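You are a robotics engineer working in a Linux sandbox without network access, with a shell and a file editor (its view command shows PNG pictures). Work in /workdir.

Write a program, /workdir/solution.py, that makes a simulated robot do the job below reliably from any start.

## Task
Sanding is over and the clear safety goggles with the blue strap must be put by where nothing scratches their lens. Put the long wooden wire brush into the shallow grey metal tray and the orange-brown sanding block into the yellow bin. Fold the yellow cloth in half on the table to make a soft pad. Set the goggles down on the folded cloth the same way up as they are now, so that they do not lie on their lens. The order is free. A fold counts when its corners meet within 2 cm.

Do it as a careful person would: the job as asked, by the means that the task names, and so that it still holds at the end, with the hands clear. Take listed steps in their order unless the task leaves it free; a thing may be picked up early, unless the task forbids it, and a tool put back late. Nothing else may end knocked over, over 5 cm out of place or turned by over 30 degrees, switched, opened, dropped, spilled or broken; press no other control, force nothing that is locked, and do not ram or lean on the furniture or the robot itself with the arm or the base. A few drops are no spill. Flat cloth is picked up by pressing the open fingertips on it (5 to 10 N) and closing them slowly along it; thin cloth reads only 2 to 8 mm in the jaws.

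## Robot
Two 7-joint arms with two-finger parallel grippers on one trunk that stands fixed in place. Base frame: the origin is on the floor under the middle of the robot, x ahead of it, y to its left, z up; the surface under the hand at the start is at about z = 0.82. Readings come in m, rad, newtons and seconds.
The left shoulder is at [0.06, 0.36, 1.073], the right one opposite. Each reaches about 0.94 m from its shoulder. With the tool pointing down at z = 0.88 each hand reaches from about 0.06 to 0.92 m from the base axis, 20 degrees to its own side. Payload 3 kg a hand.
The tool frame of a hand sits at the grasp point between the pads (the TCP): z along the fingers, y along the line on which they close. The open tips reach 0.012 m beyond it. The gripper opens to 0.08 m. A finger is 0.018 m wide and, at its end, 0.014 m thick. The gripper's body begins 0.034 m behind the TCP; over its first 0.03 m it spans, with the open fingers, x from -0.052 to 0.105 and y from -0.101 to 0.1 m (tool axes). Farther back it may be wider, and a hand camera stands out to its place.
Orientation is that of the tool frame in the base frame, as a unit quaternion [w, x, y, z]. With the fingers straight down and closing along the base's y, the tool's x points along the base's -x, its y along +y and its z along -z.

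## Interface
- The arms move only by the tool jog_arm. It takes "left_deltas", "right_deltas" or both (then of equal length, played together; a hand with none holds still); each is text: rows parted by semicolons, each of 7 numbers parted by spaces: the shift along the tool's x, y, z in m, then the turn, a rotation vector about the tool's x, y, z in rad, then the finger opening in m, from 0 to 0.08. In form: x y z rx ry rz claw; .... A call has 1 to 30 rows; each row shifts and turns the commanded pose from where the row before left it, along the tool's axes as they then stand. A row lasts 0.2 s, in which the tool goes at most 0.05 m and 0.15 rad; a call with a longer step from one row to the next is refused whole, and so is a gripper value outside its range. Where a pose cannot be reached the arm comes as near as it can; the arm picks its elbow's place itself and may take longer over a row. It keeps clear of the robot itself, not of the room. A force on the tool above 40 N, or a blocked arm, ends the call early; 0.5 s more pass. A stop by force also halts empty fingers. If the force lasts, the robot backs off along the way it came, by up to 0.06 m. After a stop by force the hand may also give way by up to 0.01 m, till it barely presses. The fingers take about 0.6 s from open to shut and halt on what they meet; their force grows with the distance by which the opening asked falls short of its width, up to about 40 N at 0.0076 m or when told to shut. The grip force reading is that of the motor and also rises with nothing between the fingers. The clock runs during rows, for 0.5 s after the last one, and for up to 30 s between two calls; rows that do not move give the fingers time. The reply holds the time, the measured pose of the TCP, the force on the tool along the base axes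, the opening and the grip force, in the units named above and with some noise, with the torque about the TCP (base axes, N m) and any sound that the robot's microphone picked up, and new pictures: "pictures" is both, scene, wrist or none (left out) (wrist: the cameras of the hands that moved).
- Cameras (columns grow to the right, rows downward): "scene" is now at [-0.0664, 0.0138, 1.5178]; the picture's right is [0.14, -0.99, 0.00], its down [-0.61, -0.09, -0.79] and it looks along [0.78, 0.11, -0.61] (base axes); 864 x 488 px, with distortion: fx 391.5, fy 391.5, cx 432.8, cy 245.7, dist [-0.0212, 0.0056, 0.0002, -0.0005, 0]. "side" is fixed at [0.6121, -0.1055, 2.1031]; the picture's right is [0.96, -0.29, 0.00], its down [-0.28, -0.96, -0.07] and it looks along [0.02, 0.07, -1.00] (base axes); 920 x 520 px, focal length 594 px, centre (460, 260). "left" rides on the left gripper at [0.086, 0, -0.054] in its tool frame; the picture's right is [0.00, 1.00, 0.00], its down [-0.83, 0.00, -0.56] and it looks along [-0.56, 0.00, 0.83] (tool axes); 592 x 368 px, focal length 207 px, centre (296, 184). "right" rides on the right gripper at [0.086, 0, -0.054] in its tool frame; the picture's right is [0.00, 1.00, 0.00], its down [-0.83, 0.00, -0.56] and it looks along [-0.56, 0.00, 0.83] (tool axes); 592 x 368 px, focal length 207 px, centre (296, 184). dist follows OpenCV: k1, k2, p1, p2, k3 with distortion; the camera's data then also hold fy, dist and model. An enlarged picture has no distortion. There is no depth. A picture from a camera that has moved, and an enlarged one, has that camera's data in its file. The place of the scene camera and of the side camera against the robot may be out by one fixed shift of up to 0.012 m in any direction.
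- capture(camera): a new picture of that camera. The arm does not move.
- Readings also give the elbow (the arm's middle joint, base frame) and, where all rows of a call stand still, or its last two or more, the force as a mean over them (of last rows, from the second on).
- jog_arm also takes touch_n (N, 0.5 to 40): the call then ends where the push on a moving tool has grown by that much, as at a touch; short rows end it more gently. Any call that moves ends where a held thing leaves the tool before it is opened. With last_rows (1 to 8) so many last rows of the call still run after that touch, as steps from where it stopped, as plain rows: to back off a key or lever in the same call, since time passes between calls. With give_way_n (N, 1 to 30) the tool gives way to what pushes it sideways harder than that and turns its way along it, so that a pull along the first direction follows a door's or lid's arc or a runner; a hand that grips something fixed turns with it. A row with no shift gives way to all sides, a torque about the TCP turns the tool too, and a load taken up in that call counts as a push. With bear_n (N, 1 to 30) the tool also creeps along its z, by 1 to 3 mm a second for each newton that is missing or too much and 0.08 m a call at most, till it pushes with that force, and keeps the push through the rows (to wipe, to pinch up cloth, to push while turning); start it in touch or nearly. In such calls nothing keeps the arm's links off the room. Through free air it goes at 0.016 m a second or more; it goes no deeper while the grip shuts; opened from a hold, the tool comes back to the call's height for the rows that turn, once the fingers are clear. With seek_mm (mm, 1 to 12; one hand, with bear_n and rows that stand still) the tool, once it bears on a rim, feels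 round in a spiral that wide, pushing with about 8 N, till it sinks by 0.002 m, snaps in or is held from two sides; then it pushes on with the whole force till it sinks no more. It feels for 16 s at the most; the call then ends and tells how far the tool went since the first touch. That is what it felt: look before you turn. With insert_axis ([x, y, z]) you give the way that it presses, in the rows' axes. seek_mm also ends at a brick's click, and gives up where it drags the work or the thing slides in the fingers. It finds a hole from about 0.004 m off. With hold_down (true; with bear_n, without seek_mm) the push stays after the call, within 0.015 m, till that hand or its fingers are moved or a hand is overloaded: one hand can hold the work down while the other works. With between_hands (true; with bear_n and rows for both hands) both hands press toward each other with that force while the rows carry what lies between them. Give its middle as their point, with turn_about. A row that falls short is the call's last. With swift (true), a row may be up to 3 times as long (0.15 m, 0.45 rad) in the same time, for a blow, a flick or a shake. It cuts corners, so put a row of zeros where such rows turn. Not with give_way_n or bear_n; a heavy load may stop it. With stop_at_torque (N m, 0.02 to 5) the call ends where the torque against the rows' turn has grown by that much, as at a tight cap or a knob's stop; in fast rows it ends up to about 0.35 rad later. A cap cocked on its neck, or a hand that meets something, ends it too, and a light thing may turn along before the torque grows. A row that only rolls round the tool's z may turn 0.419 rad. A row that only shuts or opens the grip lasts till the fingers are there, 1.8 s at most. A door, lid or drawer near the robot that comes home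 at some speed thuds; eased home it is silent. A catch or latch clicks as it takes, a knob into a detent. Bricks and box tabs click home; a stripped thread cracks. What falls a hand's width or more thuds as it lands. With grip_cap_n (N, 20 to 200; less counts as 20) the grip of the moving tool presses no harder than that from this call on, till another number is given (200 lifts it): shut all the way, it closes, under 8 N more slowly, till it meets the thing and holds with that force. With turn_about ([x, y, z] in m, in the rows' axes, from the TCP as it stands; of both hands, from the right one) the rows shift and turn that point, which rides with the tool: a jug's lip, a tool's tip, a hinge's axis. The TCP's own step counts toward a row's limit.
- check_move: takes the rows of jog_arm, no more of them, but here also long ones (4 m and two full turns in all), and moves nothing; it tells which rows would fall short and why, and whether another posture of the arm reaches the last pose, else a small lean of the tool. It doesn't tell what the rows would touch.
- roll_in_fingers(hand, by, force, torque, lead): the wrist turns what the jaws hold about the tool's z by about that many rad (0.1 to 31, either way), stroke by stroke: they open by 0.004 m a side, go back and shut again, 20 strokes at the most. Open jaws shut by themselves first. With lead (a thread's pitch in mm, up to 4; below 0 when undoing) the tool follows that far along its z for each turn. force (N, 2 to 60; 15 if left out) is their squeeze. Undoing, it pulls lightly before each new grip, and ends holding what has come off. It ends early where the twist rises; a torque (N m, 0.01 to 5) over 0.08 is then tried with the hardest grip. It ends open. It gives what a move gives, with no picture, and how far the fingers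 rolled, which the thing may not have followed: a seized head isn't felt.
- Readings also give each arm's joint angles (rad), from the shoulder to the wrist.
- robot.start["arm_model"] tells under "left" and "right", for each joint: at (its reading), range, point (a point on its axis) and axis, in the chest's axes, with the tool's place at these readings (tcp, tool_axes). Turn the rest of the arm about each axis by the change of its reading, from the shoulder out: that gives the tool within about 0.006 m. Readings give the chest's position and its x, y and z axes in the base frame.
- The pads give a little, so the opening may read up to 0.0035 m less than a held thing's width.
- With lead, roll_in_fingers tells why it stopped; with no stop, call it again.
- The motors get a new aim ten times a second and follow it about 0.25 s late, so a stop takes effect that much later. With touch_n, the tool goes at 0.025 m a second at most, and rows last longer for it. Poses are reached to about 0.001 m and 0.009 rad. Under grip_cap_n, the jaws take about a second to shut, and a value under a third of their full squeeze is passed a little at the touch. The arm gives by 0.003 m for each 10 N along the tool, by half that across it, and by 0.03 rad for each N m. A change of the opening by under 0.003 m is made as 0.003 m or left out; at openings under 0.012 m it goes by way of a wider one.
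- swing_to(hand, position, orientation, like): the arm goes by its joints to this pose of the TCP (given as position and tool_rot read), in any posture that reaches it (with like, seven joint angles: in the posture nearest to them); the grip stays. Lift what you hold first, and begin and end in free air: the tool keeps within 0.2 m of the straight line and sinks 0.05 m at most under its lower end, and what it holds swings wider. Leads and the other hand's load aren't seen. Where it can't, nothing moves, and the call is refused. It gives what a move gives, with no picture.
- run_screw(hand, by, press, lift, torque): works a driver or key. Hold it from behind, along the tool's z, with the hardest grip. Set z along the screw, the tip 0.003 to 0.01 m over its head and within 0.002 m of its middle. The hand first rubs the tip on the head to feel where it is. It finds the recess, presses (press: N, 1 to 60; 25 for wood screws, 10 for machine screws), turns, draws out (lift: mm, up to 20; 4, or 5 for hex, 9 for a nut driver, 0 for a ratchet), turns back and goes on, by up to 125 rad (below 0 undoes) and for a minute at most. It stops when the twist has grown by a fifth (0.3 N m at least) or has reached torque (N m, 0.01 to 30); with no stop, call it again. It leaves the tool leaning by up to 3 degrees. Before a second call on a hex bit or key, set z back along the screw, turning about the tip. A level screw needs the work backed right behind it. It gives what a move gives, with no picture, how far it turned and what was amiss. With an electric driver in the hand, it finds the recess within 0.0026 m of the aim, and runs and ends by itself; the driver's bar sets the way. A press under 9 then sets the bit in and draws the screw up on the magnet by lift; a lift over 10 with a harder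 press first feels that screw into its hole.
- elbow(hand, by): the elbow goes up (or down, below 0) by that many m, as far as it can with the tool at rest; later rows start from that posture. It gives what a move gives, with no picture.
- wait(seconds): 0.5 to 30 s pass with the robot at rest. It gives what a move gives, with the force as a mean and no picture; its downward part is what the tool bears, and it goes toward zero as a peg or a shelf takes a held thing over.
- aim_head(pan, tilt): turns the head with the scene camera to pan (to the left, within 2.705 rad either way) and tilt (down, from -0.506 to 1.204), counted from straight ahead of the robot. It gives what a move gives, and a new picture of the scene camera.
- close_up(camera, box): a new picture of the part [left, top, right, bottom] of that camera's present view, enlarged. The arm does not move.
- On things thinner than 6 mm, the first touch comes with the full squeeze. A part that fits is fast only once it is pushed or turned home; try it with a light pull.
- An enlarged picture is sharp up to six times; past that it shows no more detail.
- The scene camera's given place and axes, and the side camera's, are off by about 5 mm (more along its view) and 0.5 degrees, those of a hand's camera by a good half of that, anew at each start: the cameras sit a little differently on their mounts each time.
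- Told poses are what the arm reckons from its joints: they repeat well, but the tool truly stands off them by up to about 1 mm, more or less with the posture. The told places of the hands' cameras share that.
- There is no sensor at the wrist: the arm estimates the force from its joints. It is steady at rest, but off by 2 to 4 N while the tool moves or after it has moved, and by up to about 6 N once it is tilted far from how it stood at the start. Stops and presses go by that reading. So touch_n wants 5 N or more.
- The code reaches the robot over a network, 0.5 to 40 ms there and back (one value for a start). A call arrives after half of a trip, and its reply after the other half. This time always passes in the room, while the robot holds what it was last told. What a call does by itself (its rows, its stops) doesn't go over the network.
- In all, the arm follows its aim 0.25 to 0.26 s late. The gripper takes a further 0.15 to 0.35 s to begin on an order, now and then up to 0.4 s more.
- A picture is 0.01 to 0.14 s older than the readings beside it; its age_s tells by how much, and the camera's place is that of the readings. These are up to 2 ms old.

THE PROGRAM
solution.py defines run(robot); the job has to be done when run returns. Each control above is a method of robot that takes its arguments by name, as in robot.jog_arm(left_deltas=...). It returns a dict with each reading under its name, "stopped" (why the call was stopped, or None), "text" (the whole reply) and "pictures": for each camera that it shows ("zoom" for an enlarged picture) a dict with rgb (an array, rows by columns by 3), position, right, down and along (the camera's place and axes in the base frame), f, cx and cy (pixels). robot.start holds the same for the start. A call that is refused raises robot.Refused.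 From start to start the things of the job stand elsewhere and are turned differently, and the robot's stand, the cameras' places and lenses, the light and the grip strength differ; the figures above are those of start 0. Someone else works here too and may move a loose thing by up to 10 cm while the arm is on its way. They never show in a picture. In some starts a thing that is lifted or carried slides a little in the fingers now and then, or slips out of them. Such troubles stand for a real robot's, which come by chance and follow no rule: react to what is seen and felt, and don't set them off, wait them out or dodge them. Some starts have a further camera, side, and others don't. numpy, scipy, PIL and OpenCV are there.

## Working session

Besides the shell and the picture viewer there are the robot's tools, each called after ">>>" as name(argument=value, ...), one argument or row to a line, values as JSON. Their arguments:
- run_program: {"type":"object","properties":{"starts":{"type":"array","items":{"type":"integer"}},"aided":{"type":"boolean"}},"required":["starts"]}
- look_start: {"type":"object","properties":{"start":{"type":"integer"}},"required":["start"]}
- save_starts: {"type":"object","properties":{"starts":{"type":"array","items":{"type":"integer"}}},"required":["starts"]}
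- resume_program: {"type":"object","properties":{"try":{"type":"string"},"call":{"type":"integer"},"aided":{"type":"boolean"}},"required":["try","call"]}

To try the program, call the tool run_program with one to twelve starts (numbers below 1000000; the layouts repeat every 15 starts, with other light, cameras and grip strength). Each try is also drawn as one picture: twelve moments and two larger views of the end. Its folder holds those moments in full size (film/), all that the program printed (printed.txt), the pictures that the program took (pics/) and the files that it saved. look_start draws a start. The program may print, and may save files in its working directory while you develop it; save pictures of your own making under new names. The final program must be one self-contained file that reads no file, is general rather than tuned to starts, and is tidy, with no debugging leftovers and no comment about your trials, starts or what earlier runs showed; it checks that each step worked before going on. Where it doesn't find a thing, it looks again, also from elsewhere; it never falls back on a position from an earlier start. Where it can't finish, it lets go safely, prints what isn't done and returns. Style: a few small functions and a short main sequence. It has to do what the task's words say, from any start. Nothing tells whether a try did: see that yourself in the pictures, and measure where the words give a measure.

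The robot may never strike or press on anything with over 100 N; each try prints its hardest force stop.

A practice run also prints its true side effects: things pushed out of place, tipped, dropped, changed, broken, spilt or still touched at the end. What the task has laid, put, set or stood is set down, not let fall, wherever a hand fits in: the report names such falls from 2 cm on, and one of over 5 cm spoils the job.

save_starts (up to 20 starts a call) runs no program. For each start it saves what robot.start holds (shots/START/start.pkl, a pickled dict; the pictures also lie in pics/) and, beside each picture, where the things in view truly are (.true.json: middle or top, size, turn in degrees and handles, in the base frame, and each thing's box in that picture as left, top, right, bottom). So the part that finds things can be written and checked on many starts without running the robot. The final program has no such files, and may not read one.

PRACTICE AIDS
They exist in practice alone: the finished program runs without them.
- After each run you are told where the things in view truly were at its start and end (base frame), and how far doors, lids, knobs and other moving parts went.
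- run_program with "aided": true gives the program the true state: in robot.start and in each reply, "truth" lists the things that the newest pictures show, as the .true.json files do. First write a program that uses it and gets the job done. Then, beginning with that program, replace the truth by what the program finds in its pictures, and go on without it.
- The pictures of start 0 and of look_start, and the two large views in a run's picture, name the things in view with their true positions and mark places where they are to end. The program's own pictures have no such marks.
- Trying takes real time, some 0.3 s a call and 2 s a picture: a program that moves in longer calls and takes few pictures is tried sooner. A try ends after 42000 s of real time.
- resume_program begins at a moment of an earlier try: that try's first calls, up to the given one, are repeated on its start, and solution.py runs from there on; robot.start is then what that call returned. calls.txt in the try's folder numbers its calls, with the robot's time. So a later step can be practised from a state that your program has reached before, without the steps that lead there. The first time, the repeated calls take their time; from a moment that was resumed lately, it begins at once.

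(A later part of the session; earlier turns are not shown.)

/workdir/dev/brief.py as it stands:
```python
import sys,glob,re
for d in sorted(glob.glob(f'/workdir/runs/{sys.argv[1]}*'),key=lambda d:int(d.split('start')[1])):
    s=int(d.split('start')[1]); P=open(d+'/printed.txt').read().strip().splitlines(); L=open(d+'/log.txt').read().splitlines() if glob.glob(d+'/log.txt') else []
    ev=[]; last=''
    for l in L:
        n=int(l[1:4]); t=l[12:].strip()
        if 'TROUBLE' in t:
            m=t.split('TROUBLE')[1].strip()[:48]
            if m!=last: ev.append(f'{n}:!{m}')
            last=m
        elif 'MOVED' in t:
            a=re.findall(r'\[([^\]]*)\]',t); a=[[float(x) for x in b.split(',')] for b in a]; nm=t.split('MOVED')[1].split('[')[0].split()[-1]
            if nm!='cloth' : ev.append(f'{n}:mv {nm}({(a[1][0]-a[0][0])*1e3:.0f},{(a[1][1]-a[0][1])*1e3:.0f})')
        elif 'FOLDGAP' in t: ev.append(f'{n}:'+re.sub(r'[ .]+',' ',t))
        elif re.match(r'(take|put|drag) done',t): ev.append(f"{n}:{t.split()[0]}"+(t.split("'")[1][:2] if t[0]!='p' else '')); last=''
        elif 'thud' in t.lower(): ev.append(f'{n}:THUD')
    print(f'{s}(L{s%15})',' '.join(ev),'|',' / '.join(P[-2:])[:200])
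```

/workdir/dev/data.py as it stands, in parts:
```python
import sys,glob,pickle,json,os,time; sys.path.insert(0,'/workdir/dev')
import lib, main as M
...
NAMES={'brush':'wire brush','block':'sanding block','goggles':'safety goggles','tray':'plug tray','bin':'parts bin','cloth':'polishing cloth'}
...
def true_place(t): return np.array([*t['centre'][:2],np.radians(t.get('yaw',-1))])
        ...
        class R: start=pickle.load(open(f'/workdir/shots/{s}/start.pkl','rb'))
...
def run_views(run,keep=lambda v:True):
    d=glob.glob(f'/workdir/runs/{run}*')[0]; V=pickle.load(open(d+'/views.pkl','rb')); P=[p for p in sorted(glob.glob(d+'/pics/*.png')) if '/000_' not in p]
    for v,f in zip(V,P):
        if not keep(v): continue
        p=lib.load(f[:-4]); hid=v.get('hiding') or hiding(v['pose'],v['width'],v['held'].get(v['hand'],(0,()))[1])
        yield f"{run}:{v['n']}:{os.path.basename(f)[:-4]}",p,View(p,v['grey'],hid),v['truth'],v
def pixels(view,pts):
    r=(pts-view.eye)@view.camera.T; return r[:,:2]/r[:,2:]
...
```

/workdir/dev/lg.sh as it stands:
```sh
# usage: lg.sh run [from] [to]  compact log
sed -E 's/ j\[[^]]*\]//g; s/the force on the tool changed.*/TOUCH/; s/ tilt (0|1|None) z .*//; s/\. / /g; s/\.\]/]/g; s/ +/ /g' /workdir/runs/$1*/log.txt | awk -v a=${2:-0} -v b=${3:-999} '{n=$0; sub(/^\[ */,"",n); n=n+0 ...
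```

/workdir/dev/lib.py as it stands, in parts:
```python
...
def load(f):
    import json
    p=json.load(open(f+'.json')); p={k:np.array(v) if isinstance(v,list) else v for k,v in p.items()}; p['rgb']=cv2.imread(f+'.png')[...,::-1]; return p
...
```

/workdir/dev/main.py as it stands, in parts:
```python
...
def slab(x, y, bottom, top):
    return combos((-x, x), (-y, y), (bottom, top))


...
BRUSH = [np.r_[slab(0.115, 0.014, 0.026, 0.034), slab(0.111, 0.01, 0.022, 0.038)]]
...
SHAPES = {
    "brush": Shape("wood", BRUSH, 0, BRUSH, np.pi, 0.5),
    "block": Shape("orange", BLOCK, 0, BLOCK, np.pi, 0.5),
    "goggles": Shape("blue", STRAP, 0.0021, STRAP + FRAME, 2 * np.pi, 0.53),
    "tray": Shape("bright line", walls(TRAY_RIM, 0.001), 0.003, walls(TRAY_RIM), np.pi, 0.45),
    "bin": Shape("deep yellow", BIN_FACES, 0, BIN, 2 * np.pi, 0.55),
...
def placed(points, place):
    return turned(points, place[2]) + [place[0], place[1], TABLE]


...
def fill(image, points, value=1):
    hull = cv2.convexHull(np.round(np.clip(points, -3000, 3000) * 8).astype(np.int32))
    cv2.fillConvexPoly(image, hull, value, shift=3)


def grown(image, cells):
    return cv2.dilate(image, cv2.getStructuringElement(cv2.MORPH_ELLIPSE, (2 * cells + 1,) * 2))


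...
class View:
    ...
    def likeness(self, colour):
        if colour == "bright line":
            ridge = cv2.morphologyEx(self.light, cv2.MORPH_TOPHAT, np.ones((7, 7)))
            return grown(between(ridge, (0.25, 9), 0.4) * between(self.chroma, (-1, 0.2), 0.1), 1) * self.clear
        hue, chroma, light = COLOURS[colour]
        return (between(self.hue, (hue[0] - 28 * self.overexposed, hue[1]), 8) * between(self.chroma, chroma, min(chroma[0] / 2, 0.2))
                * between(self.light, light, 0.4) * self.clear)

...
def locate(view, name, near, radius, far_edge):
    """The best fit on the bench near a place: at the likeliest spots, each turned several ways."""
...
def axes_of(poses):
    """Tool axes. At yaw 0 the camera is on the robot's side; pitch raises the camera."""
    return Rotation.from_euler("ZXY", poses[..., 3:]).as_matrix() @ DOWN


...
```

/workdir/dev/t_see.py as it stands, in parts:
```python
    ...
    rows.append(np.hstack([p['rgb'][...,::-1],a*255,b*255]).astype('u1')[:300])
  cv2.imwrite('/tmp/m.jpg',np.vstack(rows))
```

```bash
cd /workdir; python3 dev/brief.py 014 | cut -c1-700; echo; sh dev/lg.sh 014_start26 0 52 | grep -v "view" | cut -c1-130
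```

```text
26(L11) 12:takebl 18:put 26:takebl 33:put 40:!the brush has been moved 129:FOLDGAP 6 true [3 5 5 3 ] 137:takego 145:put 157:!the brush has been moved | Not done: brush into the tray (the brush has been moved) / calls 228 t 584.9 cpu 101
30(L0) 14:!the block has been moved 29:takebl 35:put 43:takebl 50:put 59:takebr 60:!stopped in row 6 (left hand): the held thing lef 108:!cannot see the brush 127:FOLDGAP 6 true [3 7 7 3 ] 135:takego 143:!an arm did not get to its pose 198:!cannot see the brush | Not done: brush into the tray (cannot see the brush) / calls 201 t 511.6 cpu 230
31(L1) 11:takebl 19:put 28:takebr 29:!stopped in row 12 (left hand): the held thing le 43:takebr 50:put 76:FOLDGAP 4 true [5 7 7 5 ] 84:takego 91:put | All done. / calls 97 t 209.0 cpu 51
32(L2) 11:takebl 19:put 27:!the brush has been moved 39:takebr 46:put 67:FOLDGAP -3 true [3 5 5 3 ] 75:takego 82:put | All done. / calls 88 t 185.1 cpu 43

[ 1 2.3] lx8 440 240 1220 ypr 0 -10 0 w80.0 F[0, 1, 0] | rx8 460 -270 1220 ypr -0 -10 0 w80.0 F[1, 0, 0] 
[ 3 2.3] fit cloth 0.99 r0.12 [592 -65] -2 err [-6 3] -2
[ 3 2.3] fit cloth 0.99 r0.12 [596 -71] -1 err [-3 -3] -1
[ 3 2.3] fit bin 0.93 r0.12 [ 891 -409] 92 err [-7 8] 0
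[ 3 2.3] fit bin 0.91 r0.12 [ 895 -414] 92 err [-3 3] 0
[ 3 2.3] fit tray 0.45 r0.12 [ 680 -396] 89 
[ 3 2.3] fit tray 0.61 r0.12 [ 684 -402] 90 
[ 3 2.3] fit block 0.86 r0.12 [ 925 -197] 2 err [-1 -1] -1
[ 3 2.3] fit block 0.85 r0.12 [ 931 -197] 0 err [ 5 -1] -3
[ 3 2.3] fit brush 0.93 r0.12 [890 20] 16 err [-1 0] -1
[ 3 2.3] fit brush 0.88 r0.12 [897 20] 17 err [6 0] 0
[ 3 2.3] fit goggles 0.80 r0.12 [636 264] -12 err [-4 0] -0
[ 3 2.3] fit goggles 0.42 r0.12 [636 253] -18 err [ -4 -11] -6
[ 3 2.3] plan_taking cost 3.8 right s-24 901 -198 844 ypr -178 30 5 r0.686 RELAY 0.5s
[ 4 21.6] lx10 439 561 1201 ypr -34 -0 0 w80.0 F[0, 0, -2] 
[ 5 28.2] rx30 762 -224 973 ypr -178 30 5 w80.0 F[0, -2, -1] 
[ 6 29.8] rx5 901 -196 973 ypr -177 30 5 w80.0 F[1, -1, 0] 
[ 7 29.8] fit bin 0.70 r0.12 [ 900 -416] 92 err [2 1] 0
[ 7 29.8] fit brush 0.65 r0.12 [893 26] 21 err [2 6] 4
[ 7 29.8] fit block 1.02 r0.12 [ 929 -196] 2 err [ 3 -0] -1
[ 7 29.8] plan_taking cost 3.2 right s-24 905 -197 844 ypr -178 30 5 r0.690 RELAY 0.4s
[ 8 32.3] rx2 904 -197 974 ypr -178 30 5 w80.0 F[-1, -1, 0] 
[ 9 37.6] rx24 905 -198 863 ypr -178 30 5 w80.0 F[0, 0, 1] {'touch_n': 8} 
[ 10 40.3] rx11 905 -197 844 ypr -178 30 5 w80.0 F[-1, -1, 0] {'touch_n': 5} 
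[ 11 40.3] fit block 0.80 r0.12 [ 930 -196] 3 err [ 4 -0] -0
[ 12 42.3] rx2 905 -198 843 ypr -178 30 5 w67.6 F[-1, 0, 1] {'grip_cap_n': 200} 
[ 12 42.3] take done ['block']
[ 12 42.3] plan_putting cost 2.4 right s-24 806 -188 844 ypr 120 30 0 r0.656 0.0s
[ 13 46.8] rx20 806 -188 910 ypr 120 30 0 w67.6 F[1, 0, -3] 
[ 13 46.8] plan_putting cost 2.4 right s-24 806 -188 844 ypr 120 30 0 r0.656 0.0s
[ 14 48.0] rx2 806 -188 874 ypr 120 30 -0 w67.6 F[-2, 0, -2] 
[ 15 49.3] rx4 807 -189 861 ypr 120 30 0 w67.6 F[1, -1, 2] {'touch_n': 8} 
[ 16 52.2] rx12 807 -188 843 ypr 120 30 0 w66.4 F[-1, -2, 5] {'touch_n': 5} 
[ 17 53.7] rx2 806 -188 843 ypr 120 30 0 w80.0 F[0, -1, 0] 
[ 18 55.7] rx7 805 -188 970 ypr 120 30 -0 w80.0 F[1, -1, -1] 
[ 18 55.7] put done ['right']
[ 19 55.7] fit cloth 0.38 r0.12 [598 -70] -1 err [-0 -2] -1
[ 19 55.7] fit bin 0.45 r0.12 [ 899 -418] 92 err [ 1 -1] 0
[ 19 55.7] fit tray 0.41 r0.12 [ 690 -402] 91 err [ 4 -2] 1
[ 19 55.7] fit brush 0.38 r0.12 [890 32] 17 err [-1 12] 0
[ 19 55.7] fit block 1.01 r0.12 [ 819 -208] -57 err [ 2 -2] 2
[ 19 55.7] plan_taking cost 10.1 right s12 826 -218 843 ypr 123 10 0 r0.678 0.7s
[ 20 59.5] rx5 825 -218 974 ypr 123 10 -0 w80.0 F[0, 1, 0] 
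[ 21 59.5] fit bin 0.37 r0.12 [ 899 -418] 92 err [ 1 -1] 0
[ 21 59.5] fit tray 0.39 r0.12 [ 690 -403] 90 err [ 3 -3] 0
[ 21 59.5] fit block 0.97 r0.12 [ 818 -207] -58 err [ 1 -1] 1
[ 21 59.5] plan_taking cost 9.4 right s12 824 -217 843 ypr 122 10 0 r0.678 0.6s
[ 22 62.4] rx2 825 -216 972 ypr 123 10 0 w80.0 F[1, 0, 2] 
[ 23 67.5] rx23 825 -218 862 ypr 122 10 0 w80.0 F[-2, -1, 1] {'touch_n': 8} 
[ 24 70.2] rx11 825 -216 843 ypr 122 10 -0 w80.0 F[0, -1, 2] {'touch_n': 5} 
[ 26 72.2] rx2 825 -216 843 ypr 122 10 -0 w66.0 F[0, -1, 2] {'grip_cap_n': 200} 
[ 26 72.2] take done ['block']
[ 26 72.2] plan_putting cost 10.0 right s12 915 -420 859 ypr 92 10 -20 r0.704 0.0s
[ 27 76.8] rx20 916 -421 982 ypr 92 10 -20 w66.0 F[0, -1, -1] 
[ 28 76.8] fit bin 0.62 r0.12 [ 898 -421] 92 err [-1 -4] 0
[ 28 76.8] plan_putting cost 10.4 right s12 922 -432 859 ypr 92 10 -20 r0.711 0.0s
[ 29 78.8] rx2 922 -431 983 ypr 92 10 -20 w66.0 F[0, -2, -1] 
[ 30 83.9] rx23 922 -431 876 ypr 92 10 -20 w66.0 F[-1, 0, 0] {'touch_n': 8} 
[ 31 86.6] rx11 922 -431 858 ypr 93 10 -20 w66.0 F[1, -1, 3] {'touch_n': 5} 
[ 32 87.7] rx2 922 -431 857 ypr 93 10 -20 w80.0 F[1, 0, 1] 
[ 33 89.6] rx7 922 -432 989 ypr 93 10 -20 w80.0 F[1, 0, 1] 
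[ 33 89.6] put done ['right']
[ 34 89.6] fit block 0.96 r0.12 [ 931 -412] -87 err [4 5] 1
[ 34 89.6] fit bin 0.78 r0.12 [ 894 -421] 92 err [ 0 -4] 0
[ 34 89.6] put_away done ['block']
[ 34 89.6] plan_taking cost 3.5 right s-53 839 5 845 ypr -164 24 0 r0.700 0.1s
[ 35 97.3] rx29 839 6 976 ypr -164 24 -0 w80.0 F[1, -2, 2] 
[ 36 97.3] fit brush 0.93 r0.12 [893 20] 17 err [2 0] -0
[ 36 97.3] plan_taking cost 2.9 right s-53 842 5 845 ypr -163 24 0 r0.703 0.1s
[ 37 99.0] rx2 842 4 976 ypr -163 24 0 w60.0 F[0, 0, 0] 
[ 38 104.3] rx24 842 4 864 ypr -163 24 -0 w60.0 F[-1, -1, 3] {'touch_n': 8} 
[ 39 107.0] rx11 841 4 844 ypr -164 24 -1 w60.0 F[-2, 0, 2] {'touch_n': 5} 
[ 40 107.0] fit brush 0.53 r0.12 [948 36] 16 err [57 16] -1
[ 40 107.0] take TROUBLE the brush has been moved
[ 41 109.2] rx7 840 5 974 ypr -164 24 -1 w60.0 F[1, -1, 1] 
[ 41 109.2] let_go done []
[ 42 115.7] lx30 440 295 1216 ypr -6 -8 0 w80.0 F[-1, 1, 1] | rx30 497 -235 1177 ypr 34 -4 -0 w60.0 F[0, -1, 0] 
[ 43 117.4] lx6 440 239 1220 ypr -0 -10 0 w80.0 F[-1, -1, 0] | rx6 460 -269 1220 ypr 0 -10 -0 w60.0 F[-1, -3, 0] 
[ 45 117.4] fit cloth 0.99 r0.12 [592 -65] -2 err [-7 3] -2
[ 45 117.4] fit cloth 0.99 r0.12 [596 -71] -1 err [-3 -3] -1
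[ 45 117.4] fit bin 0.92 r0.12 [ 886 -408] 91 err [-8 9] -1
[ 45 117.4] fit bin 0.81 r0.12 [ 892 -413] 93 err [-2 4] 1
[ 45 117.4] fit goggles 0.81 r0.12 [636 264] -12 err [-5 0] -0
[ 45 117.4] fit goggles 0.42 r0.12 [633 252] -13 err [ -7 -12] -1
[ 45 117.4] fit block 0.65 r0.12 [ 949 -428] -98 err [ 22 -11] -10
[ 45 117.4] fit brush 0.91 r0.12 [893 22] 16 err [2 2] -1
[ 45 117.4] fit brush 0.86 r0.12 [896 20] 17 err [5 0] -0
[ 45 117.4] fit tray 0.37 r0.12 [ 680 -396] 91 
[ 45 117.4] fit tray 0.45 r0.12 [ 684 -402] 90 
[ 45 117.4] fit tray 0.37 r0.12 [ 680 -396] 90 
[ 45 117.4] fit tray 0.45 r0.12 [ 684 -401] 90 
[ 46 125.5] lx8 700 271 1151 ypr 0 -0 0 w80.0 F[-1, 1, 0] | rx8 720 -280 1149 ypr 0 0 -0 w60.0 F[1, -1, 0] 
[ 48 125.5] fit block 0.73 r0.12 [ 940 -427] -84 err [ 13 -10] 4
[ 48 125.5] fit brush 0.95 r0.12 [888 19] 16 err [-3 -1] -1
[ 48 125.5] fit brush 0.79 r0.12 [890 20] 18 err [-1 -0] 1
[ 48 125.5] fit goggles 0.69 r0.12 [638 268] -14 err [-2 4] -2
[ 48 125.5] fit goggles 0.40 r0.12 [852 252] 13 err [212 -12] 25
[ 48 125.5] fit cloth 0.70 r0.12 [595 -64] -2 err [-4 4] -2
[ 48 125.5] fit cloth 0.67 r0.12 [596 -71] -1 err [-3 -3] -1
[ 48 125.5] fit bin 0.41 r0.12 [ 884 -410] 92 err [-10 7] 0
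[ 48 125.5] fit bin 0.87 r0.12 [ 894 -416] 94 err [0 1] 2
[ 48 125.5] fit tray 0.84 r0.12 [ 685 -401] 90 err [-1 -1] 0
[ 48 125.5] plan_taking cost 3.7 right s-80 816 -1 845 ypr -164 24 0 r0.678 0.1s
[ 49 132.5] lx11 440 560 1200 ypr -34 0 -0 w80.0 F[-1, 0, 2] 
[ 50 139.0] rx30 746 -35 976 ypr -164 24 -0 w60.0 F[-1, -2, 0] 
[ 51 140.2] rx3 817 -1 977 ypr -164 24 -0 w60.0 F[0, -1, 0] 
[ 52 140.2] fit cloth 0.49 r0.12 [600 -76] -3 err [ 1 -8] -3
[ 52 140.2] fit brush 0.90 r0.12 [896 21] 17 err [5 1] -0
[ 52 140.2] plan_taking cost 3.0 right s-80 819 -2 845 ypr -163 24 0 r0.679 0.1s
```

```bash
cd /workdir; sh dev/lg.sh 014_start30 10 14 | cut -c1-130;  echo ...; sh dev/lg.sh 014_start30 56 66 | grep -v "fit cloth\|fit bin\|fit gog\|fit tray\|fit block" | cut -c1-150; echo ...; sh dev/lg.sh 014_start30 135 146 | grep -v "fit " | cut -c1-150; grep -n "jog_arm" runs/014_start30/calls.txt | sed -n '1p' | cut -c1-200; echo; sh dev/lg.sh 014_start31 28 31 | cut -c1-150; sh dev/lg.sh 014_start31 53 62 | grep -i "cloth\|corner" | cut -c1-150;  sh dev/lg.sh 014_start32 24 27 | cut -c1-130
python3 - <<'EOF'
import sys; sys.path.insert(0,'/workdir/dev')
from data import *
out=[]
for run,ns in (('014_start26',(40,)),('014_start32',(27,)),('014_start30',(14,58,65,))):
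  for tag,p,v,T,d in run_views(run,lambda v:v['n'] in ns):
    n='block' if d['n']==14 else 'brush'; im=np.ascontiguousarray(p['rgb'][...,::-1]); L=v.likeness(SHAPES[n].colour)
    im[cv2.Canny((L*255).astype('u1'),100,200)>0]=(0,0,255); cv2.putText(im,tag,(2,14),0,0.5,(0,255,0)); out.append(im); print(tag,T.get(NAMES[n]))
while len(out)%3: out.append(out[0]*0)
cv2.imwrite('/tmp/m.jpg',cv2.resize(np.vstack([np.hstack(out[i:i+3]) for i in range(0,len(out),3)]),None,fx=0.8,fy=0.8,interpolation=cv2.INTER_AREA))
EOF
```

```text
[ 10 39.7] view right
[ 10 39.7] fit block 1.01 r0.12 [881 -95] -31 err [ 1 -4] -1
[ 10 39.7] plan_taking cost 5.3 right s-24 860 -83 846 ypr -31 -12 10 r0.709 0.1s
[ 11 40.9] rx2 861 -83 977 ypr -31 -12 10 w80.0 F[0, 1, 0] 
[ 12 46.2] rx24 860 -84 864 ypr -31 -12 10 w80.0 F[0, -2, 1] {'touch_n': 8} 
[ 13 48.9] rx11 860 -83 846 ypr -31 -12 10 w80.0 F[0, 0, 0] {'touch_n': 5} 
[ 14 48.9] view right
[ 14 48.9] fit block 0.64 r0.12 [ 904 -101] -29 err [ 24 -10] 1
[ 14 48.9] take TROUBLE the block has been moved
...
[ 56 150.8] lx24 817 176 865 ypr 50 -15 0 w60.0 F[0, -1, 1] {'touch_n': 8} 
[ 57 153.7] lx12 818 176 844 ypr 51 -15 -0 w60.0 F[-2, 1, 2] {'touch_n': 5} 
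[ 58 153.7] view left
[ 59 155.8] lx2 818 177 845 ypr 51 -15 -0 w28.0 F[-1, 0, 3] {'grip_cap_n': 200} 
[ 59 155.8] take done ['brush']
[ 59 155.8] plan_putting cost 2.2 left s-53 621 -256 849 ypr -66 -15 0 r0.699 0.0s
[ 60 157.5] lx25 720 196 910 ypr 50 -15 -0 w0.0 F[0, -2, 1] stopped in row 6 (left hand): the held thing left the tool; the commanded pose is now the 
[ 60 157.5] put TROUBLE stopped in row 6 (left hand): the held thing left the tool; the commanded pose is now the measured one
[ 61 158.4] lx2 721 196 910 ypr 50 -15 -0 w0.0 F[0, -1, 1] 
[ 62 160.2] lx2 721 196 910 ypr 50 -15 -0 w79.5 F[1, -1, 1] 
[ 63 162.1] lx7 720 196 1040 ypr 50 -15 -0 w79.5 F[-2, 0, 1] 
[ 63 162.1] let_go done []
[ 64 164.8] lx10 440 240 1219 ypr -0 -10 -0 w79.5 F[-3, -1, 2] | rx10 461 -270 1220 ypr -0 -10 -0 w80.0 F[0, 0, 0] 
[ 65 164.8] view left
[ 66 164.8] view right
[ 66 164.8] fit brush 0.44 r0.12 [821 181] 46 err [ -2 -11] -4 tilt 85 z [0.818, 0.849]
[ 66 164.8] fit brush 0.42 r0.12 [830 188] 47 err [ 8 -4] -3 tilt 85 z [0.818, 0.849]
[ 66 164.8] fit brush 0.44 r0.12 [821 182] 47 err [ -2 -10] -3 tilt 85 z [0.818, 0.849]
[ 66 164.8] fit brush 0.41 r0.12 [820 179] 47 err [ -3 -13] -3 tilt 85 z [0.818, 0.849]
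...
[135 341.4] lx2 660 352 886 ypr -70 0 -0 w43.5 F[-2, 1, 4] {'grip_cap_n': 20} 
[135 341.4] take done ['goggles']
[135 341.4] plan_putting cost 0.0 left s0 652 -27 890 ypr -180 0 0 r0.620 0.0s
[136 345.7] lx18 653 -27 919 ypr -179 0 0 w43.5 F[0, -1, 2] 
[137 345.7] view left HELD goggles at [ 0 -58 29] yaw -2 tilt 1
[138 345.7] view right HELD goggles at [ 0 -58 29] yaw -2 tilt 1
[138 345.7] plan_putting cost 0.0 left s0 652 -27 890 ypr -180 0 0 r0.620 0.0s
[139 347.7] lx4 651 -28 907 ypr 180 -0 0 w43.5 F[-1, -3, 4] {'touch_n': 8} 
[140 350.1] lx11 652 -27 893 ypr -180 -0 0 w43.5 F[1, 1, 3] {'touch_n': 5} stopped in row 10 (left hand): TOUCH
[141 351.5] lx2 652 -27 893 ypr -180 -0 0 w69.5 F[1, 1, 4] 
[142 352.6] lx7 653 -26 935 ypr -179 0 -0 w69.5 F[0, 1, 3] left hand out of reach, approached as far as the arm can: row 3 (row 3: joint 1 at its end 
[143 353.3] lx5 653 -25 952 ypr -179 0 -0 w69.5 F[-2, -1, 1] left hand out of reach, approached as far as the arm can: row 1 (row 1: joint 1 at its en
[143 353.3] put TROUBLE an arm did not get to its pose
[144 354.1] lx7 654 -24 965 ypr -179 0 -0 w69.5 F[-2, 0, 0] left hand out of reach, approached as far as the arm can: row 1 (row 1: joint 1 at its end
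[144 354.1] let_go done []
[145 360.0] lx27 439 241 1220 ypr 0 -10 -0 w69.5 F[1, -2, 1] | rx27 459 -270 1220 ypr 0 -10 0 w50.0 F[0, -1, -1] 
[146 360.0] view left
1:1 1.8 s jog_arm

[ 28 77.2] lx2 845 265 845 ypr -38 -15 -8 w28.6 F[1, 0, -1] {'grip_cap_n': 200} 
[ 28 77.2] take done ['brush']
[ 28 77.2] plan_putting cost 3.1 left s53 651 -254 849 ypr -78 -15 8 r0.709 0.0s
[ 29 80.1] lx24 644 98 954 ypr -56 -15 -1 w0.0 F[-1, 0, -2] stopped in row 12 (left hand): the held thing left the tool; the commanded pose is now the
[ 29 80.1] put TROUBLE stopped in row 12 (left hand): the held thing left the tool; the commanded pose is now the measured one
[ 30 81.0] lx2 644 98 954 ypr -56 -15 -1 w0.0 F[-1, -1, -2] 
[ 31 82.5] lx2 644 98 954 ypr -56 -15 -1 w79.7 F[-1, -1, -2] 
[ 54 131.3] fit cloth 0.99 r0.12 [594 36] 88 err [-6 1] -2
[ 54 131.3] fit cloth 0.97 r0.12 [595 28] 89 err [-6 -7] -1
[ 56 139.0] corners [[736.0, 161.0], [474.0, 168.0]] err [[-0.0, 1.0], [-0.0, 3.0]]
[ 57 139.0] corners [[738.0, -103.0], [477.0, -96.0]] err [[3.0, -3.0], [4.0, -0.0]]
[ 60 142.8] fit cloth 0.99 r0.12 [594 36] 88 err [-6 1] -2
[ 60 142.8] fit cloth 0.97 r0.12 [595 27] 90 err [-6 -8] -0
[ 62 150.6] corners [[734.0, 161.0], [477.0, 170.0]] err [[-1.0, 1.0], [3.0, 5.0]]
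[ 24 64.1] lx2 768 125 975 ypr -35 -15 0 w59.9 F[2, -1, -1] 
[ 25 69.4] lx24 766 125 865 ypr -35 -15 -0 w59.9 F[1, 0, 0] {'touch_n': 8} 
[ 26 72.3] lx12 767 125 845 ypr -35 -15 0 w59.9 F[3, -1, 0] {'touch_n': 5} 
[ 27 72.3] view left
[ 27 72.3] fit brush 0.52 r0.12 [815 90] 145 err [-19 14] 0
[ 27 72.3] take TROUBLE the brush has been moved
014_start26:40:052_right {'name': 'wire brush', 'centre': [0.891, 0.02, 0.839], 'size': [0.23, 0.028, 0.038], 'yaw': -163.0, 'tilt': 0, 'foot_top_z': [0.82, 0.858]}
014_start32:27:035_left {'name': 'wire brush', 'centre': [0.834, 0.076, 0.839], 'size': [0.23, 0.028, 0.038], 'yaw': -35.0, 'tilt': 0, 'foot_top_z': [0.82, 0.858]}
014_start30:14:018_right {'name': 'sanding block', 'centre': [0.88, -0.091, 0.837], 'size': [0.112, 0.068, 0.035], 'yaw': -30.0, 'tilt': 0, 'foot_top_z': [0.82, 0.855]}
014_start30:58:074_left {'name': 'wire brush', 'centre': [0.852, 0.223, 0.839], 'size': [0.23, 0.028, 0.038], 'yaw': 51.0, 'tilt': 0, 'foot_top_z': [0.82, 0.858]}
014_start30:65:082_left {'name': 'wire brush', 'centre': [0.823, 0.192, 0.834], 'size': [0.23, 0.028, 0.038], 'yaw': 50.0, 'tilt': 85, 'foot_top_z': [0.818, 0.849]}
```

View /tmp/m.jpg

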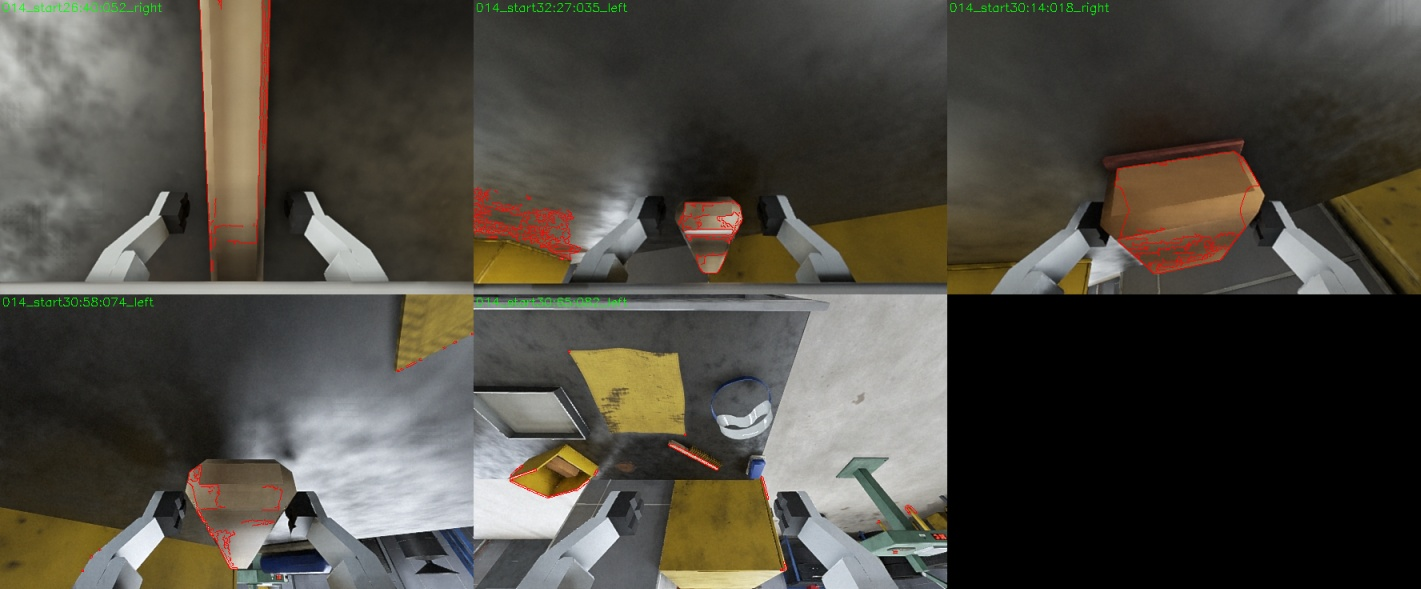

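```bash
cd /workdir; grep -E "^\[1(2[4-9]|3[0-9]|4[0-5]) " runs/014_start30/log.txt | grep " lx" | sed -E 's/ \| r.*//; s/F\[[^]]*\]//; s/\{[^}]*\}//' | cut -c1-260; python3 - <<'EOF'
import pickle,numpy as np
s=pickle.load(open('/workdir/shots/0/start.pkl','rb'))
for j in s['arm_model']['left']['joints'] if 'joints' in s['arm_model']['left'] else s['arm_model']['left'].items(): print(j)
EOF
cat > dev/joints.py <<'EOF'
import sys,glob,re,numpy as np
for d in sorted(glob.glob(f'/workdir/runs/{sys.argv[1]}*')):
    J={'l':[],'r':[]}
    for l in open(d+'/log.txt'):
        for h,j in re.findall(r' ([lr])x\d+ .*?j\[([^\]]*)\]',l): J[h].append([float(x) for x in j.split(',')])
    print(d[-7:],*[f'{h} {np.min(J[h],0).tolist()} {np.max(J[h],0).tolist()}'.replace(',','') for h in J])
EOF
python3 dev/joints.py 014
```

```text
[124 319.4] lx2 695 134 845 ypr -90 -0 -0 w50.0  j[2.7, -1.0, -2.2, 1.7, -0.9, 1.0, -0.7]
[125 321.1] lx6 694 133 981 ypr -90 0 0 w50.0  j[2.6, -0.8, -2.0, 1.6, -0.8, 1.2, -0.8]
[129 327.7] lx9 657 345 1015 ypr -70 -0 -0 w50.0  j[2.0, -0.6, -1.9, 1.9, -0.6, 1.1, -0.8]  
[131 329.9] lx2 661 352 1016 ypr -70 -0 -0 w70.0  j[2.0, -0.6, -1.9, 1.9, -0.6, 1.1, -0.8]  
[132 335.3] lx24 661 352 906 ypr -70 0 0 w70.0  j[2.2, -0.7, -2.1, 2.0, -0.8, 0.9, -0.7]  
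[133 338.0] lx11 660 352 886 ypr -70 -0 -0 w70.0  j[2.2, -0.7, -2.1, 2.0, -0.8, 0.9, -0.7]  
[135 341.4] lx2 660 352 886 ypr -70 0 -0 w43.5  j[2.2, -0.7, -2.1, 2.0, -0.8, 0.9, -0.7]  
[136 345.7] lx18 653 -27 919 ypr -179 0 0 w43.5  j[2.9, -1.4, -1.7, 1.4, -1.4, 1.5, -2.0]  
[139 347.7] lx4 651 -28 907 ypr 180 -0 0 w43.5  j[2.9, -1.4, -1.7, 1.4, -1.4, 1.5, -2.0]  
[140 350.1] lx11 652 -27 893 ypr -180 -0 0 w43.5  j[2.9, -1.4, -1.6, 1.4, -1.4, 1.5, -2.0]  stopped in row 10 (left hand): the force on the tool changed by as much as was asked; the 
[141 351.5] lx2 652 -27 893 ypr -180 -0 0 w69.5  j[2.9, -1.4, -1.6, 1.4, -1.4, 1.5, -2.0]  
[142 352.6] lx7 653 -26 935 ypr -179 0 -0 w69.5  j[2.9, -1.4, -1.6, 1.4, -1.4, 1.6, -2.0]   left hand out of reach, approached as far as the arm can: row 3 (row 3: joint 1 at its end (1 is at the shoulder); short by 0.021 m and 0.0 rad)
[143 353.3] lx5 653 -25 952 ypr -179 0 -0 w69.5  j[2.9, -1.4, -1.6, 1.4, -1.4, 1.6, -2.0]   left hand out of reach, approached as far as the arm can: row 1 (row 1: joint 1 at its end (1 is at the shoulder); short by 0.005 m and 0.0 rad)
[144 354.1] lx7 654 -24 965 ypr -179 0 -0 w69.5  j[2.9, -1.3, -1.6, 1.4, -1.3, 1.6, -2.0]   left hand out of reach, approached as far as the arm can: row 1 (row 1: joint 1 at its end (1 is at the shoulder); short by 0.008 m and 0.0 rad)
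[145 360.0] lx27 439 241 1220 ypr 0 -10 -0 w69.5  j[1.5, -1.0, -0.7, 2.3, -0.7, 1.6, 0.9]
('at', [-0.02269, -0.35657, 0.08395, 2.1677, 0.02513, 1.32802, 0.05568])
('range', [[-2.86234, 2.86234], [-1.72788, 1.72788], [-2.86234, 2.86234], [0.10472, 3.03687], [-2.86234, 2.86234], [-0.57596, 3.12414], [-3.64774, 2.07694]])
('point', [[0.06, 0.36, 0.0], [0.06, 0.36, 0.0], [-0.0503, 0.3575, 0.2961], [0.0269, 0.3523, 0.3248], [0.4189, 0.3307, 0.3131], [0.4189, 0.3307, 0.3131], [0.507, 0.3268, 0.2062]])
('axis', [[0.0, 0.0, -1.0], [-0.0226, 0.9997, 0.0], [0.349, 0.0079, -0.9371], [0.0561, 0.998, 0.0293], [-0.9699, 0.0475, 0.239], [0.0501, 0.9987, 0.0049], [-0.0016, -0.0048, 1.0]])
('slides', [False, False, False, False, False, False, False])
('tcp', [0.5071, 0.3272, 0.1062])
('tool_axes', [[-1.0, -0.0056, -0.0017], [-0.0056, 1.0, 0.0048], [0.0016, 0.0048, -1.0]])
start26 l [-0.4 -0.7 -0.5 1.4 -0.4 0.7 -2.4] [0.2 0.8 0.6 2.3 0.3 1.4 0.3] r [-0.4 -0.7 -0.3 0.7 -0.7 0.3 -2.9] [0.5 1.3 0.6 2.5 0.3 1.4 0.2]
start30 l [0.1 -1.4 -2.4 1.1 -1.4 0.7 -2.0] [2.9 1.0 0.2 2.4 0.7 1.9 2.0] r [-2.3 -1.5 -0.4 0.7 -0.7 0.7 -2.0] [0.6 1.2 1.8 2.3 1.4 2.0 0.9]
start31 l [0.1 -0.7 -0.6 1.1 -0.3 0.6 -1.3] [0.8 1.0 0.2 2.4 0.5 1.4 0.6] r [-0.5 -0.7 -0.2 0.8 -0.5 0.6 -1.5] [0.4 1.2 0.5 2.3 0.3 1.4 0.2]
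start32 l [0.1 -0.7 -0.5 0.9 -0.4 0.5 -1.8] [1.1 1.1 0.1 2.6 0.3 1.4 0.7] r [-0.3 -0.6 -0.3 1.3 -0.2 0.4 -1.2] [0.3 0.9 0.3 2.7 0.2 1.4 0.2]
```

```bash
cd /workdir; grep -E "^\[ (6[4-9]|7[0-9]|8[0-3]) " runs/014_start30/log.txt | grep " lx" | sed -E 's/F\[[^]]*\]//g; s/\{[^}]*\}//; s/ ypr [-0-9 ]*w[0-9.]* //g; s/,//g' | cut -c1-200; grep -h "HELD" runs/014*/log.txt | cut -c1-90 | sed -E 's/\. +/ /g; s/ +/ /g' | awk '{print}' | head -30
```

```text
[ 64 164.8] lx10 440 240 1219 j[0.4 -0.6 -0.1 2.3 -0.1 1.3 0.4] | rx10 461 -270 1220 j[-0.0 -0.6 0.2 2.3 0.1 1.3 0.1]  
[ 67 172.6] lx8 700 271 1151 j[0.3 0.3 -0.2 1.5 0.1 1.4 0.1] | rx8 719 -280 1150 j[-0.1 0.3 0.2 1.4 -0.1 1.4 0.2]  
[ 70 181.5] lx12 420 78 1120 j[0.6 -0.3 0.0 2.3 0.0 1.2 1.3] | rx12 580 -550 1151 j[-0.4 -0.0 0.0 1.9 -0.0 1.3 -1.2]  
[ 73 190.4] lx10 440 240 1220 j[0.6 -0.6 -0.2 2.3 -0.2 1.3 0.5] | rx10 459 -270 1220 j[-0.3 -0.6 0.4 2.3 0.2 1.3 0.0]  
[ 76 199.0] lx8 700 269 1150 j[0.5 0.3 -0.4 1.5 0.1 1.4 0.1] | rx8 720 -280 1149 j[-0.3 0.4 0.5 1.4 -0.2 1.4 0.2]  
[ 79 207.1] lx11 421 79 1119 j[0.8 -0.3 -0.1 2.3 -0.0 1.2 1.3] | rx11 579 -549 1149 j[-0.7 -0.0 0.3 1.9 0.0 1.3 -1.3]  
[ 82 216.0] lx10 440 239 1220 j[0.8 -0.7 -0.3 2.3 -0.3 1.3 0.5] | rx10 460 -271 1222 j[-0.6 -0.8 0.6 2.3 0.4 1.4 -0.2]  
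[ 28 76.8] view right HELD block at [-13 -2 5.] yaw -0 tilt 20
[139 353.0] view left HELD goggles at [ 1 57 28.] yaw 2 tilt 1
[140 353.0] view right HELD goggles at [ 1 57 28.] yaw 2 tilt 1
[ 45 121.1] view right HELD block at [-33 2 6.] yaw 1 tilt 5
[137 345.7] view left HELD goggles at [ 0 -58 29.] yaw -2 tilt 1
[138 345.7] view right HELD goggles at [ 0 -58 29.] yaw -2 tilt 1
[ 13 42.2] view right HELD block at [-36 2 5.] yaw 3 tilt 10
[ 45 116.2] view right HELD brush at [-3 1 5.] yaw -0 tilt 7
[ 46 116.2] view left HELD brush at [-3 1 5.] yaw -0 tilt 7
[ 86 197.3] view left HELD goggles at [ 1 57 31.] yaw 2 tilt 1
[ 87 197.3] view right HELD goggles at [ 1 57 31.] yaw 2 tilt 1
[ 13 40.2] view right HELD block at [-35 0 5.] yaw 0 tilt 0
[ 41 103.4] view left HELD brush at [-52 0 5.] yaw -0 tilt 1
[ 42 103.4] view right HELD brush at [-52 0 6.] yaw -0 tilt 1
[ 77 173.1] view left HELD goggles at [ 1 58 29.] yaw 3 tilt 0
[ 78 173.1] view right HELD goggles at [ 1 58 29.] yaw 3 tilt 0
```

```bash
cd /workdir; cat > /tmp/bot2.py <<'EOF'
import sys; sys.path.insert(0,'/workdir/dev')
from data import *
def measure(v,name,place):
    m=np.zeros(v.hue.shape,np.uint8)
    for part in SHAPES[name].coloured:
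        r=(placed(part,place)-v.eye)@v.camera.T; fill(m,r[:,:2]/np.maximum(r[:,2:],0.005))
    L=v.likeness(SHAPES[name].colour); g=grown(m,25)
    return (L*g).sum()/(L.sum()+1), (L*m).sum()/((v.clear*m).sum()+1), (L*(grown(m,60)-g)).sum()/((L*grown(m,60)).sum()+1)
for run in sorted(os.path.basename(d) for d in glob.glob('/workdir/runs/01[34]*')):
  seen=set()
  for tag,p,v,T,d in run_views(run,lambda v:v['pose'][2]<0.9 and v['width']>0.05 and not v['held']):
    name=min(('block','brush','goggles'),key=lambda n:np.linalg.norm(d['places'][n][:2]-d['pose'][:2]))
    key=(name,tuple(d['pose'][:2].round(2)))
    if key in seen: continue
    seen.add(key); pl=d['places'][name]; u=np.array([np.cos(pl[2]),np.sin(pl[2]),0])
    if u[:2]@axes_of(d['pose'])[:2,0]<0: u=-u
    print(tag[9:15].ljust(7),name[:2],f"s{(pl[:2]-d['pose'][:2])@u[:2]*1e3:4.0f} p{np.degrees(d['pose'][5]):3.0f}",*['%.2f/%.2f'%measure(v,name,pl+u*o)[1:] for o in (0,0.04,0.08,-0.04,-0.08)])
EOF
python3 /tmp/bot2.py
```

```text
28:35:  bl s -36 p  0 0.82/0.00 0.41/0.00 0.17/0.03 0.71/0.23 0.50/0.47
28:50:  br s -29 p-15 0.52/0.00 0.32/0.03 0.15/0.35 0.61/0.36 0.38/0.50
28:86:  go s  -0 p -0 0.82/0.00 0.54/0.09 0.45/0.15 0.47/0.24 0.25/0.38
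28:101  go s   0 p  0 0.85/0.00 0.58/0.09 0.47/0.16 0.49/0.24 0.26/0.37
26:11:  bl s  24 p 30 0.79/0.00 0.64/0.04 0.45/0.26 0.65/0.23 0.33/0.42
26:25:  bl s -11 p 10 0.19/0.00 0.08/0.07 0.03/0.53 0.26/0.23 0.49/0.03
26:40:  br s  54 p 24 0.79/0.00 0.81/0.00 0.92/0.06 0.79/0.00 0.77/0.08
26:56:  br s  80 p 24 0.80/0.00 0.93/0.00 0.94/0.13 0.80/0.00 0.80/0.00
26:108  br s  53 p 24 0.80/0.00 0.81/0.00 0.92/0.05 0.80/0.00 0.77/0.10
26:136  go s  -0 p  0 0.86/0.00 0.68/0.07 0.53/0.13 0.48/0.24 0.27/0.36
30:14:  bl s -24 p-12 0.76/0.00 0.29/0.00 0.13/0.07 0.76/0.16 0.64/0.38
30:28:  bl s  36 p 30 0.69/0.00 0.72/0.02 0.62/0.22 0.42/0.27 0.11/0.54
30:42:  bl s -36 p  0 0.30/0.00 0.15/0.00 0.03/0.23 0.54/0.00 0.63/0.12
30:58:  br s -54 p-15 0.08/0.00 0.02/0.01 0.02/0.11 0.08/0.15 0.08/0.63
30:134  go s   0 p -0 0.94/0.00 0.66/0.09 0.52/0.16 0.55/0.24 0.31/0.36
31:10:  bl s -36 p-12 0.32/0.00 0.12/0.00 0.02/0.06 0.50/0.01 0.70/0.04
31:27:  br s -53 p-15 0.37/0.00 0.07/0.00 0.07/0.15 0.39/0.23 0.21/0.54
31:42:  br s  -0 p -0 0.61/0.00 0.54/0.00 0.25/0.24 0.42/0.27 0.14/0.54
31:83:  go s   0 p  0 0.81/0.03 0.59/0.07 0.47/0.14 0.44/0.30 0.24/0.45
32:10:  bl s -36 p 10 0.02/0.00 0.01/0.00 0.00/0.42 0.03/0.05 0.04/0.20
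32:27:  br s -81 p-15 0.35/0.00 0.11/0.00 0.04/0.00 0.36/0.00 0.34/0.42
32:38:  br s -53 p-15 0.59/0.00 0.12/0.00 0.13/0.10 0.66/0.36 0.47/0.44
32:74:  go s  -0 p  0 0.80/0.00 0.53/0.09 0.44/0.15 0.45/0.25 0.26/0.35
```

```bash
cd /workdir; grep -n "not seen from above" runs/014_start30/log.txt | cut -c1-80; cat > /tmp/lying.py <<'EOF'
import sys; sys.path.insert(0,'/workdir/dev')
from data import *
out=[]; up=SHAPES['brush']
for tag,p,v,T,d in run_views('014_start30',lambda v:v['n'] in (65,66,68,69,71,72,152,153,154,155)):
    t=T.get('wire brush')
    if not t: continue
    tp=true_place(t); c=pixels(v,placed([[0,0,0.02]],tp))[0]; R=[]
    for col in (BRUSH,[slab(0.115,0.007,0.002,0.028)]):
        SHAPES['brush']=up._replace(coloured=col); f=locate(v,'brush',tp,0.12,2); R.append(f'{f.quality:.2f} {((f.place-tp)[:2]*1000).round()}')
    print(tag,d['pose'][:3].round(2),*R)
    r=70 if d['pose'][2]>1.1 else 150
    crop=lambda a: cv2.resize(cv2.getRectSubPix(a,(2*r,int(1.5*r)),(float(c[0]),float(c[1]))),(300,225),interpolation=cv2.INTER_CUBIC)
    out.append(np.vstack([crop(np.ascontiguousarray(p['rgb'][...,::-1])),crop(np.dstack([(v.likeness('wood')*255).astype('u1')]*3))]))
cv2.imwrite('/tmp/m.jpg',np.hstack(out[:1]+out[2:3]+out[-3:]))
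EOF
python3 /tmp/lying.py
```

```text
014_start30:65:082_left [0.44 0.24 1.22] 0.44 [ -5. -11.] 0.44 [  9. -14.]
014_start30:66:083_right [ 0.46 -0.27  1.22] 0.37 [ -9. -18.] 0.66 [12. -2.]
014_start30:68:086_left [0.7  0.27 1.15] 0.45 [-3. -8.] 0.53 [  6. -13.]
014_start30:69:087_right [ 0.72 -0.28  1.15] 0.21 [  4. -14.] 0.32 [ 9. -1.]
014_start30:71:089_left [0.42 0.08 1.12] 0.42 [  3. -25.] 0.42 [ 20. -23.]
014_start30:72:090_right [ 0.58 -0.55  1.15] 0.31 [-14. -28.] 0.30 [22. 26.]
014_start30:152:181_left [0.82 0.18 0.98] 0.43 [ -5. -20.] 0.79 [  4. -16.]
014_start30:153:182_right [ 0.44 -0.62  1.2 ] 0.15 [ -64. -128.] 0.03 [0. 0.]
014_start30:155:184_left [0.44 0.24 1.22] 0.43 [ -3. -12.] 0.39 [ 14. -11.]
```

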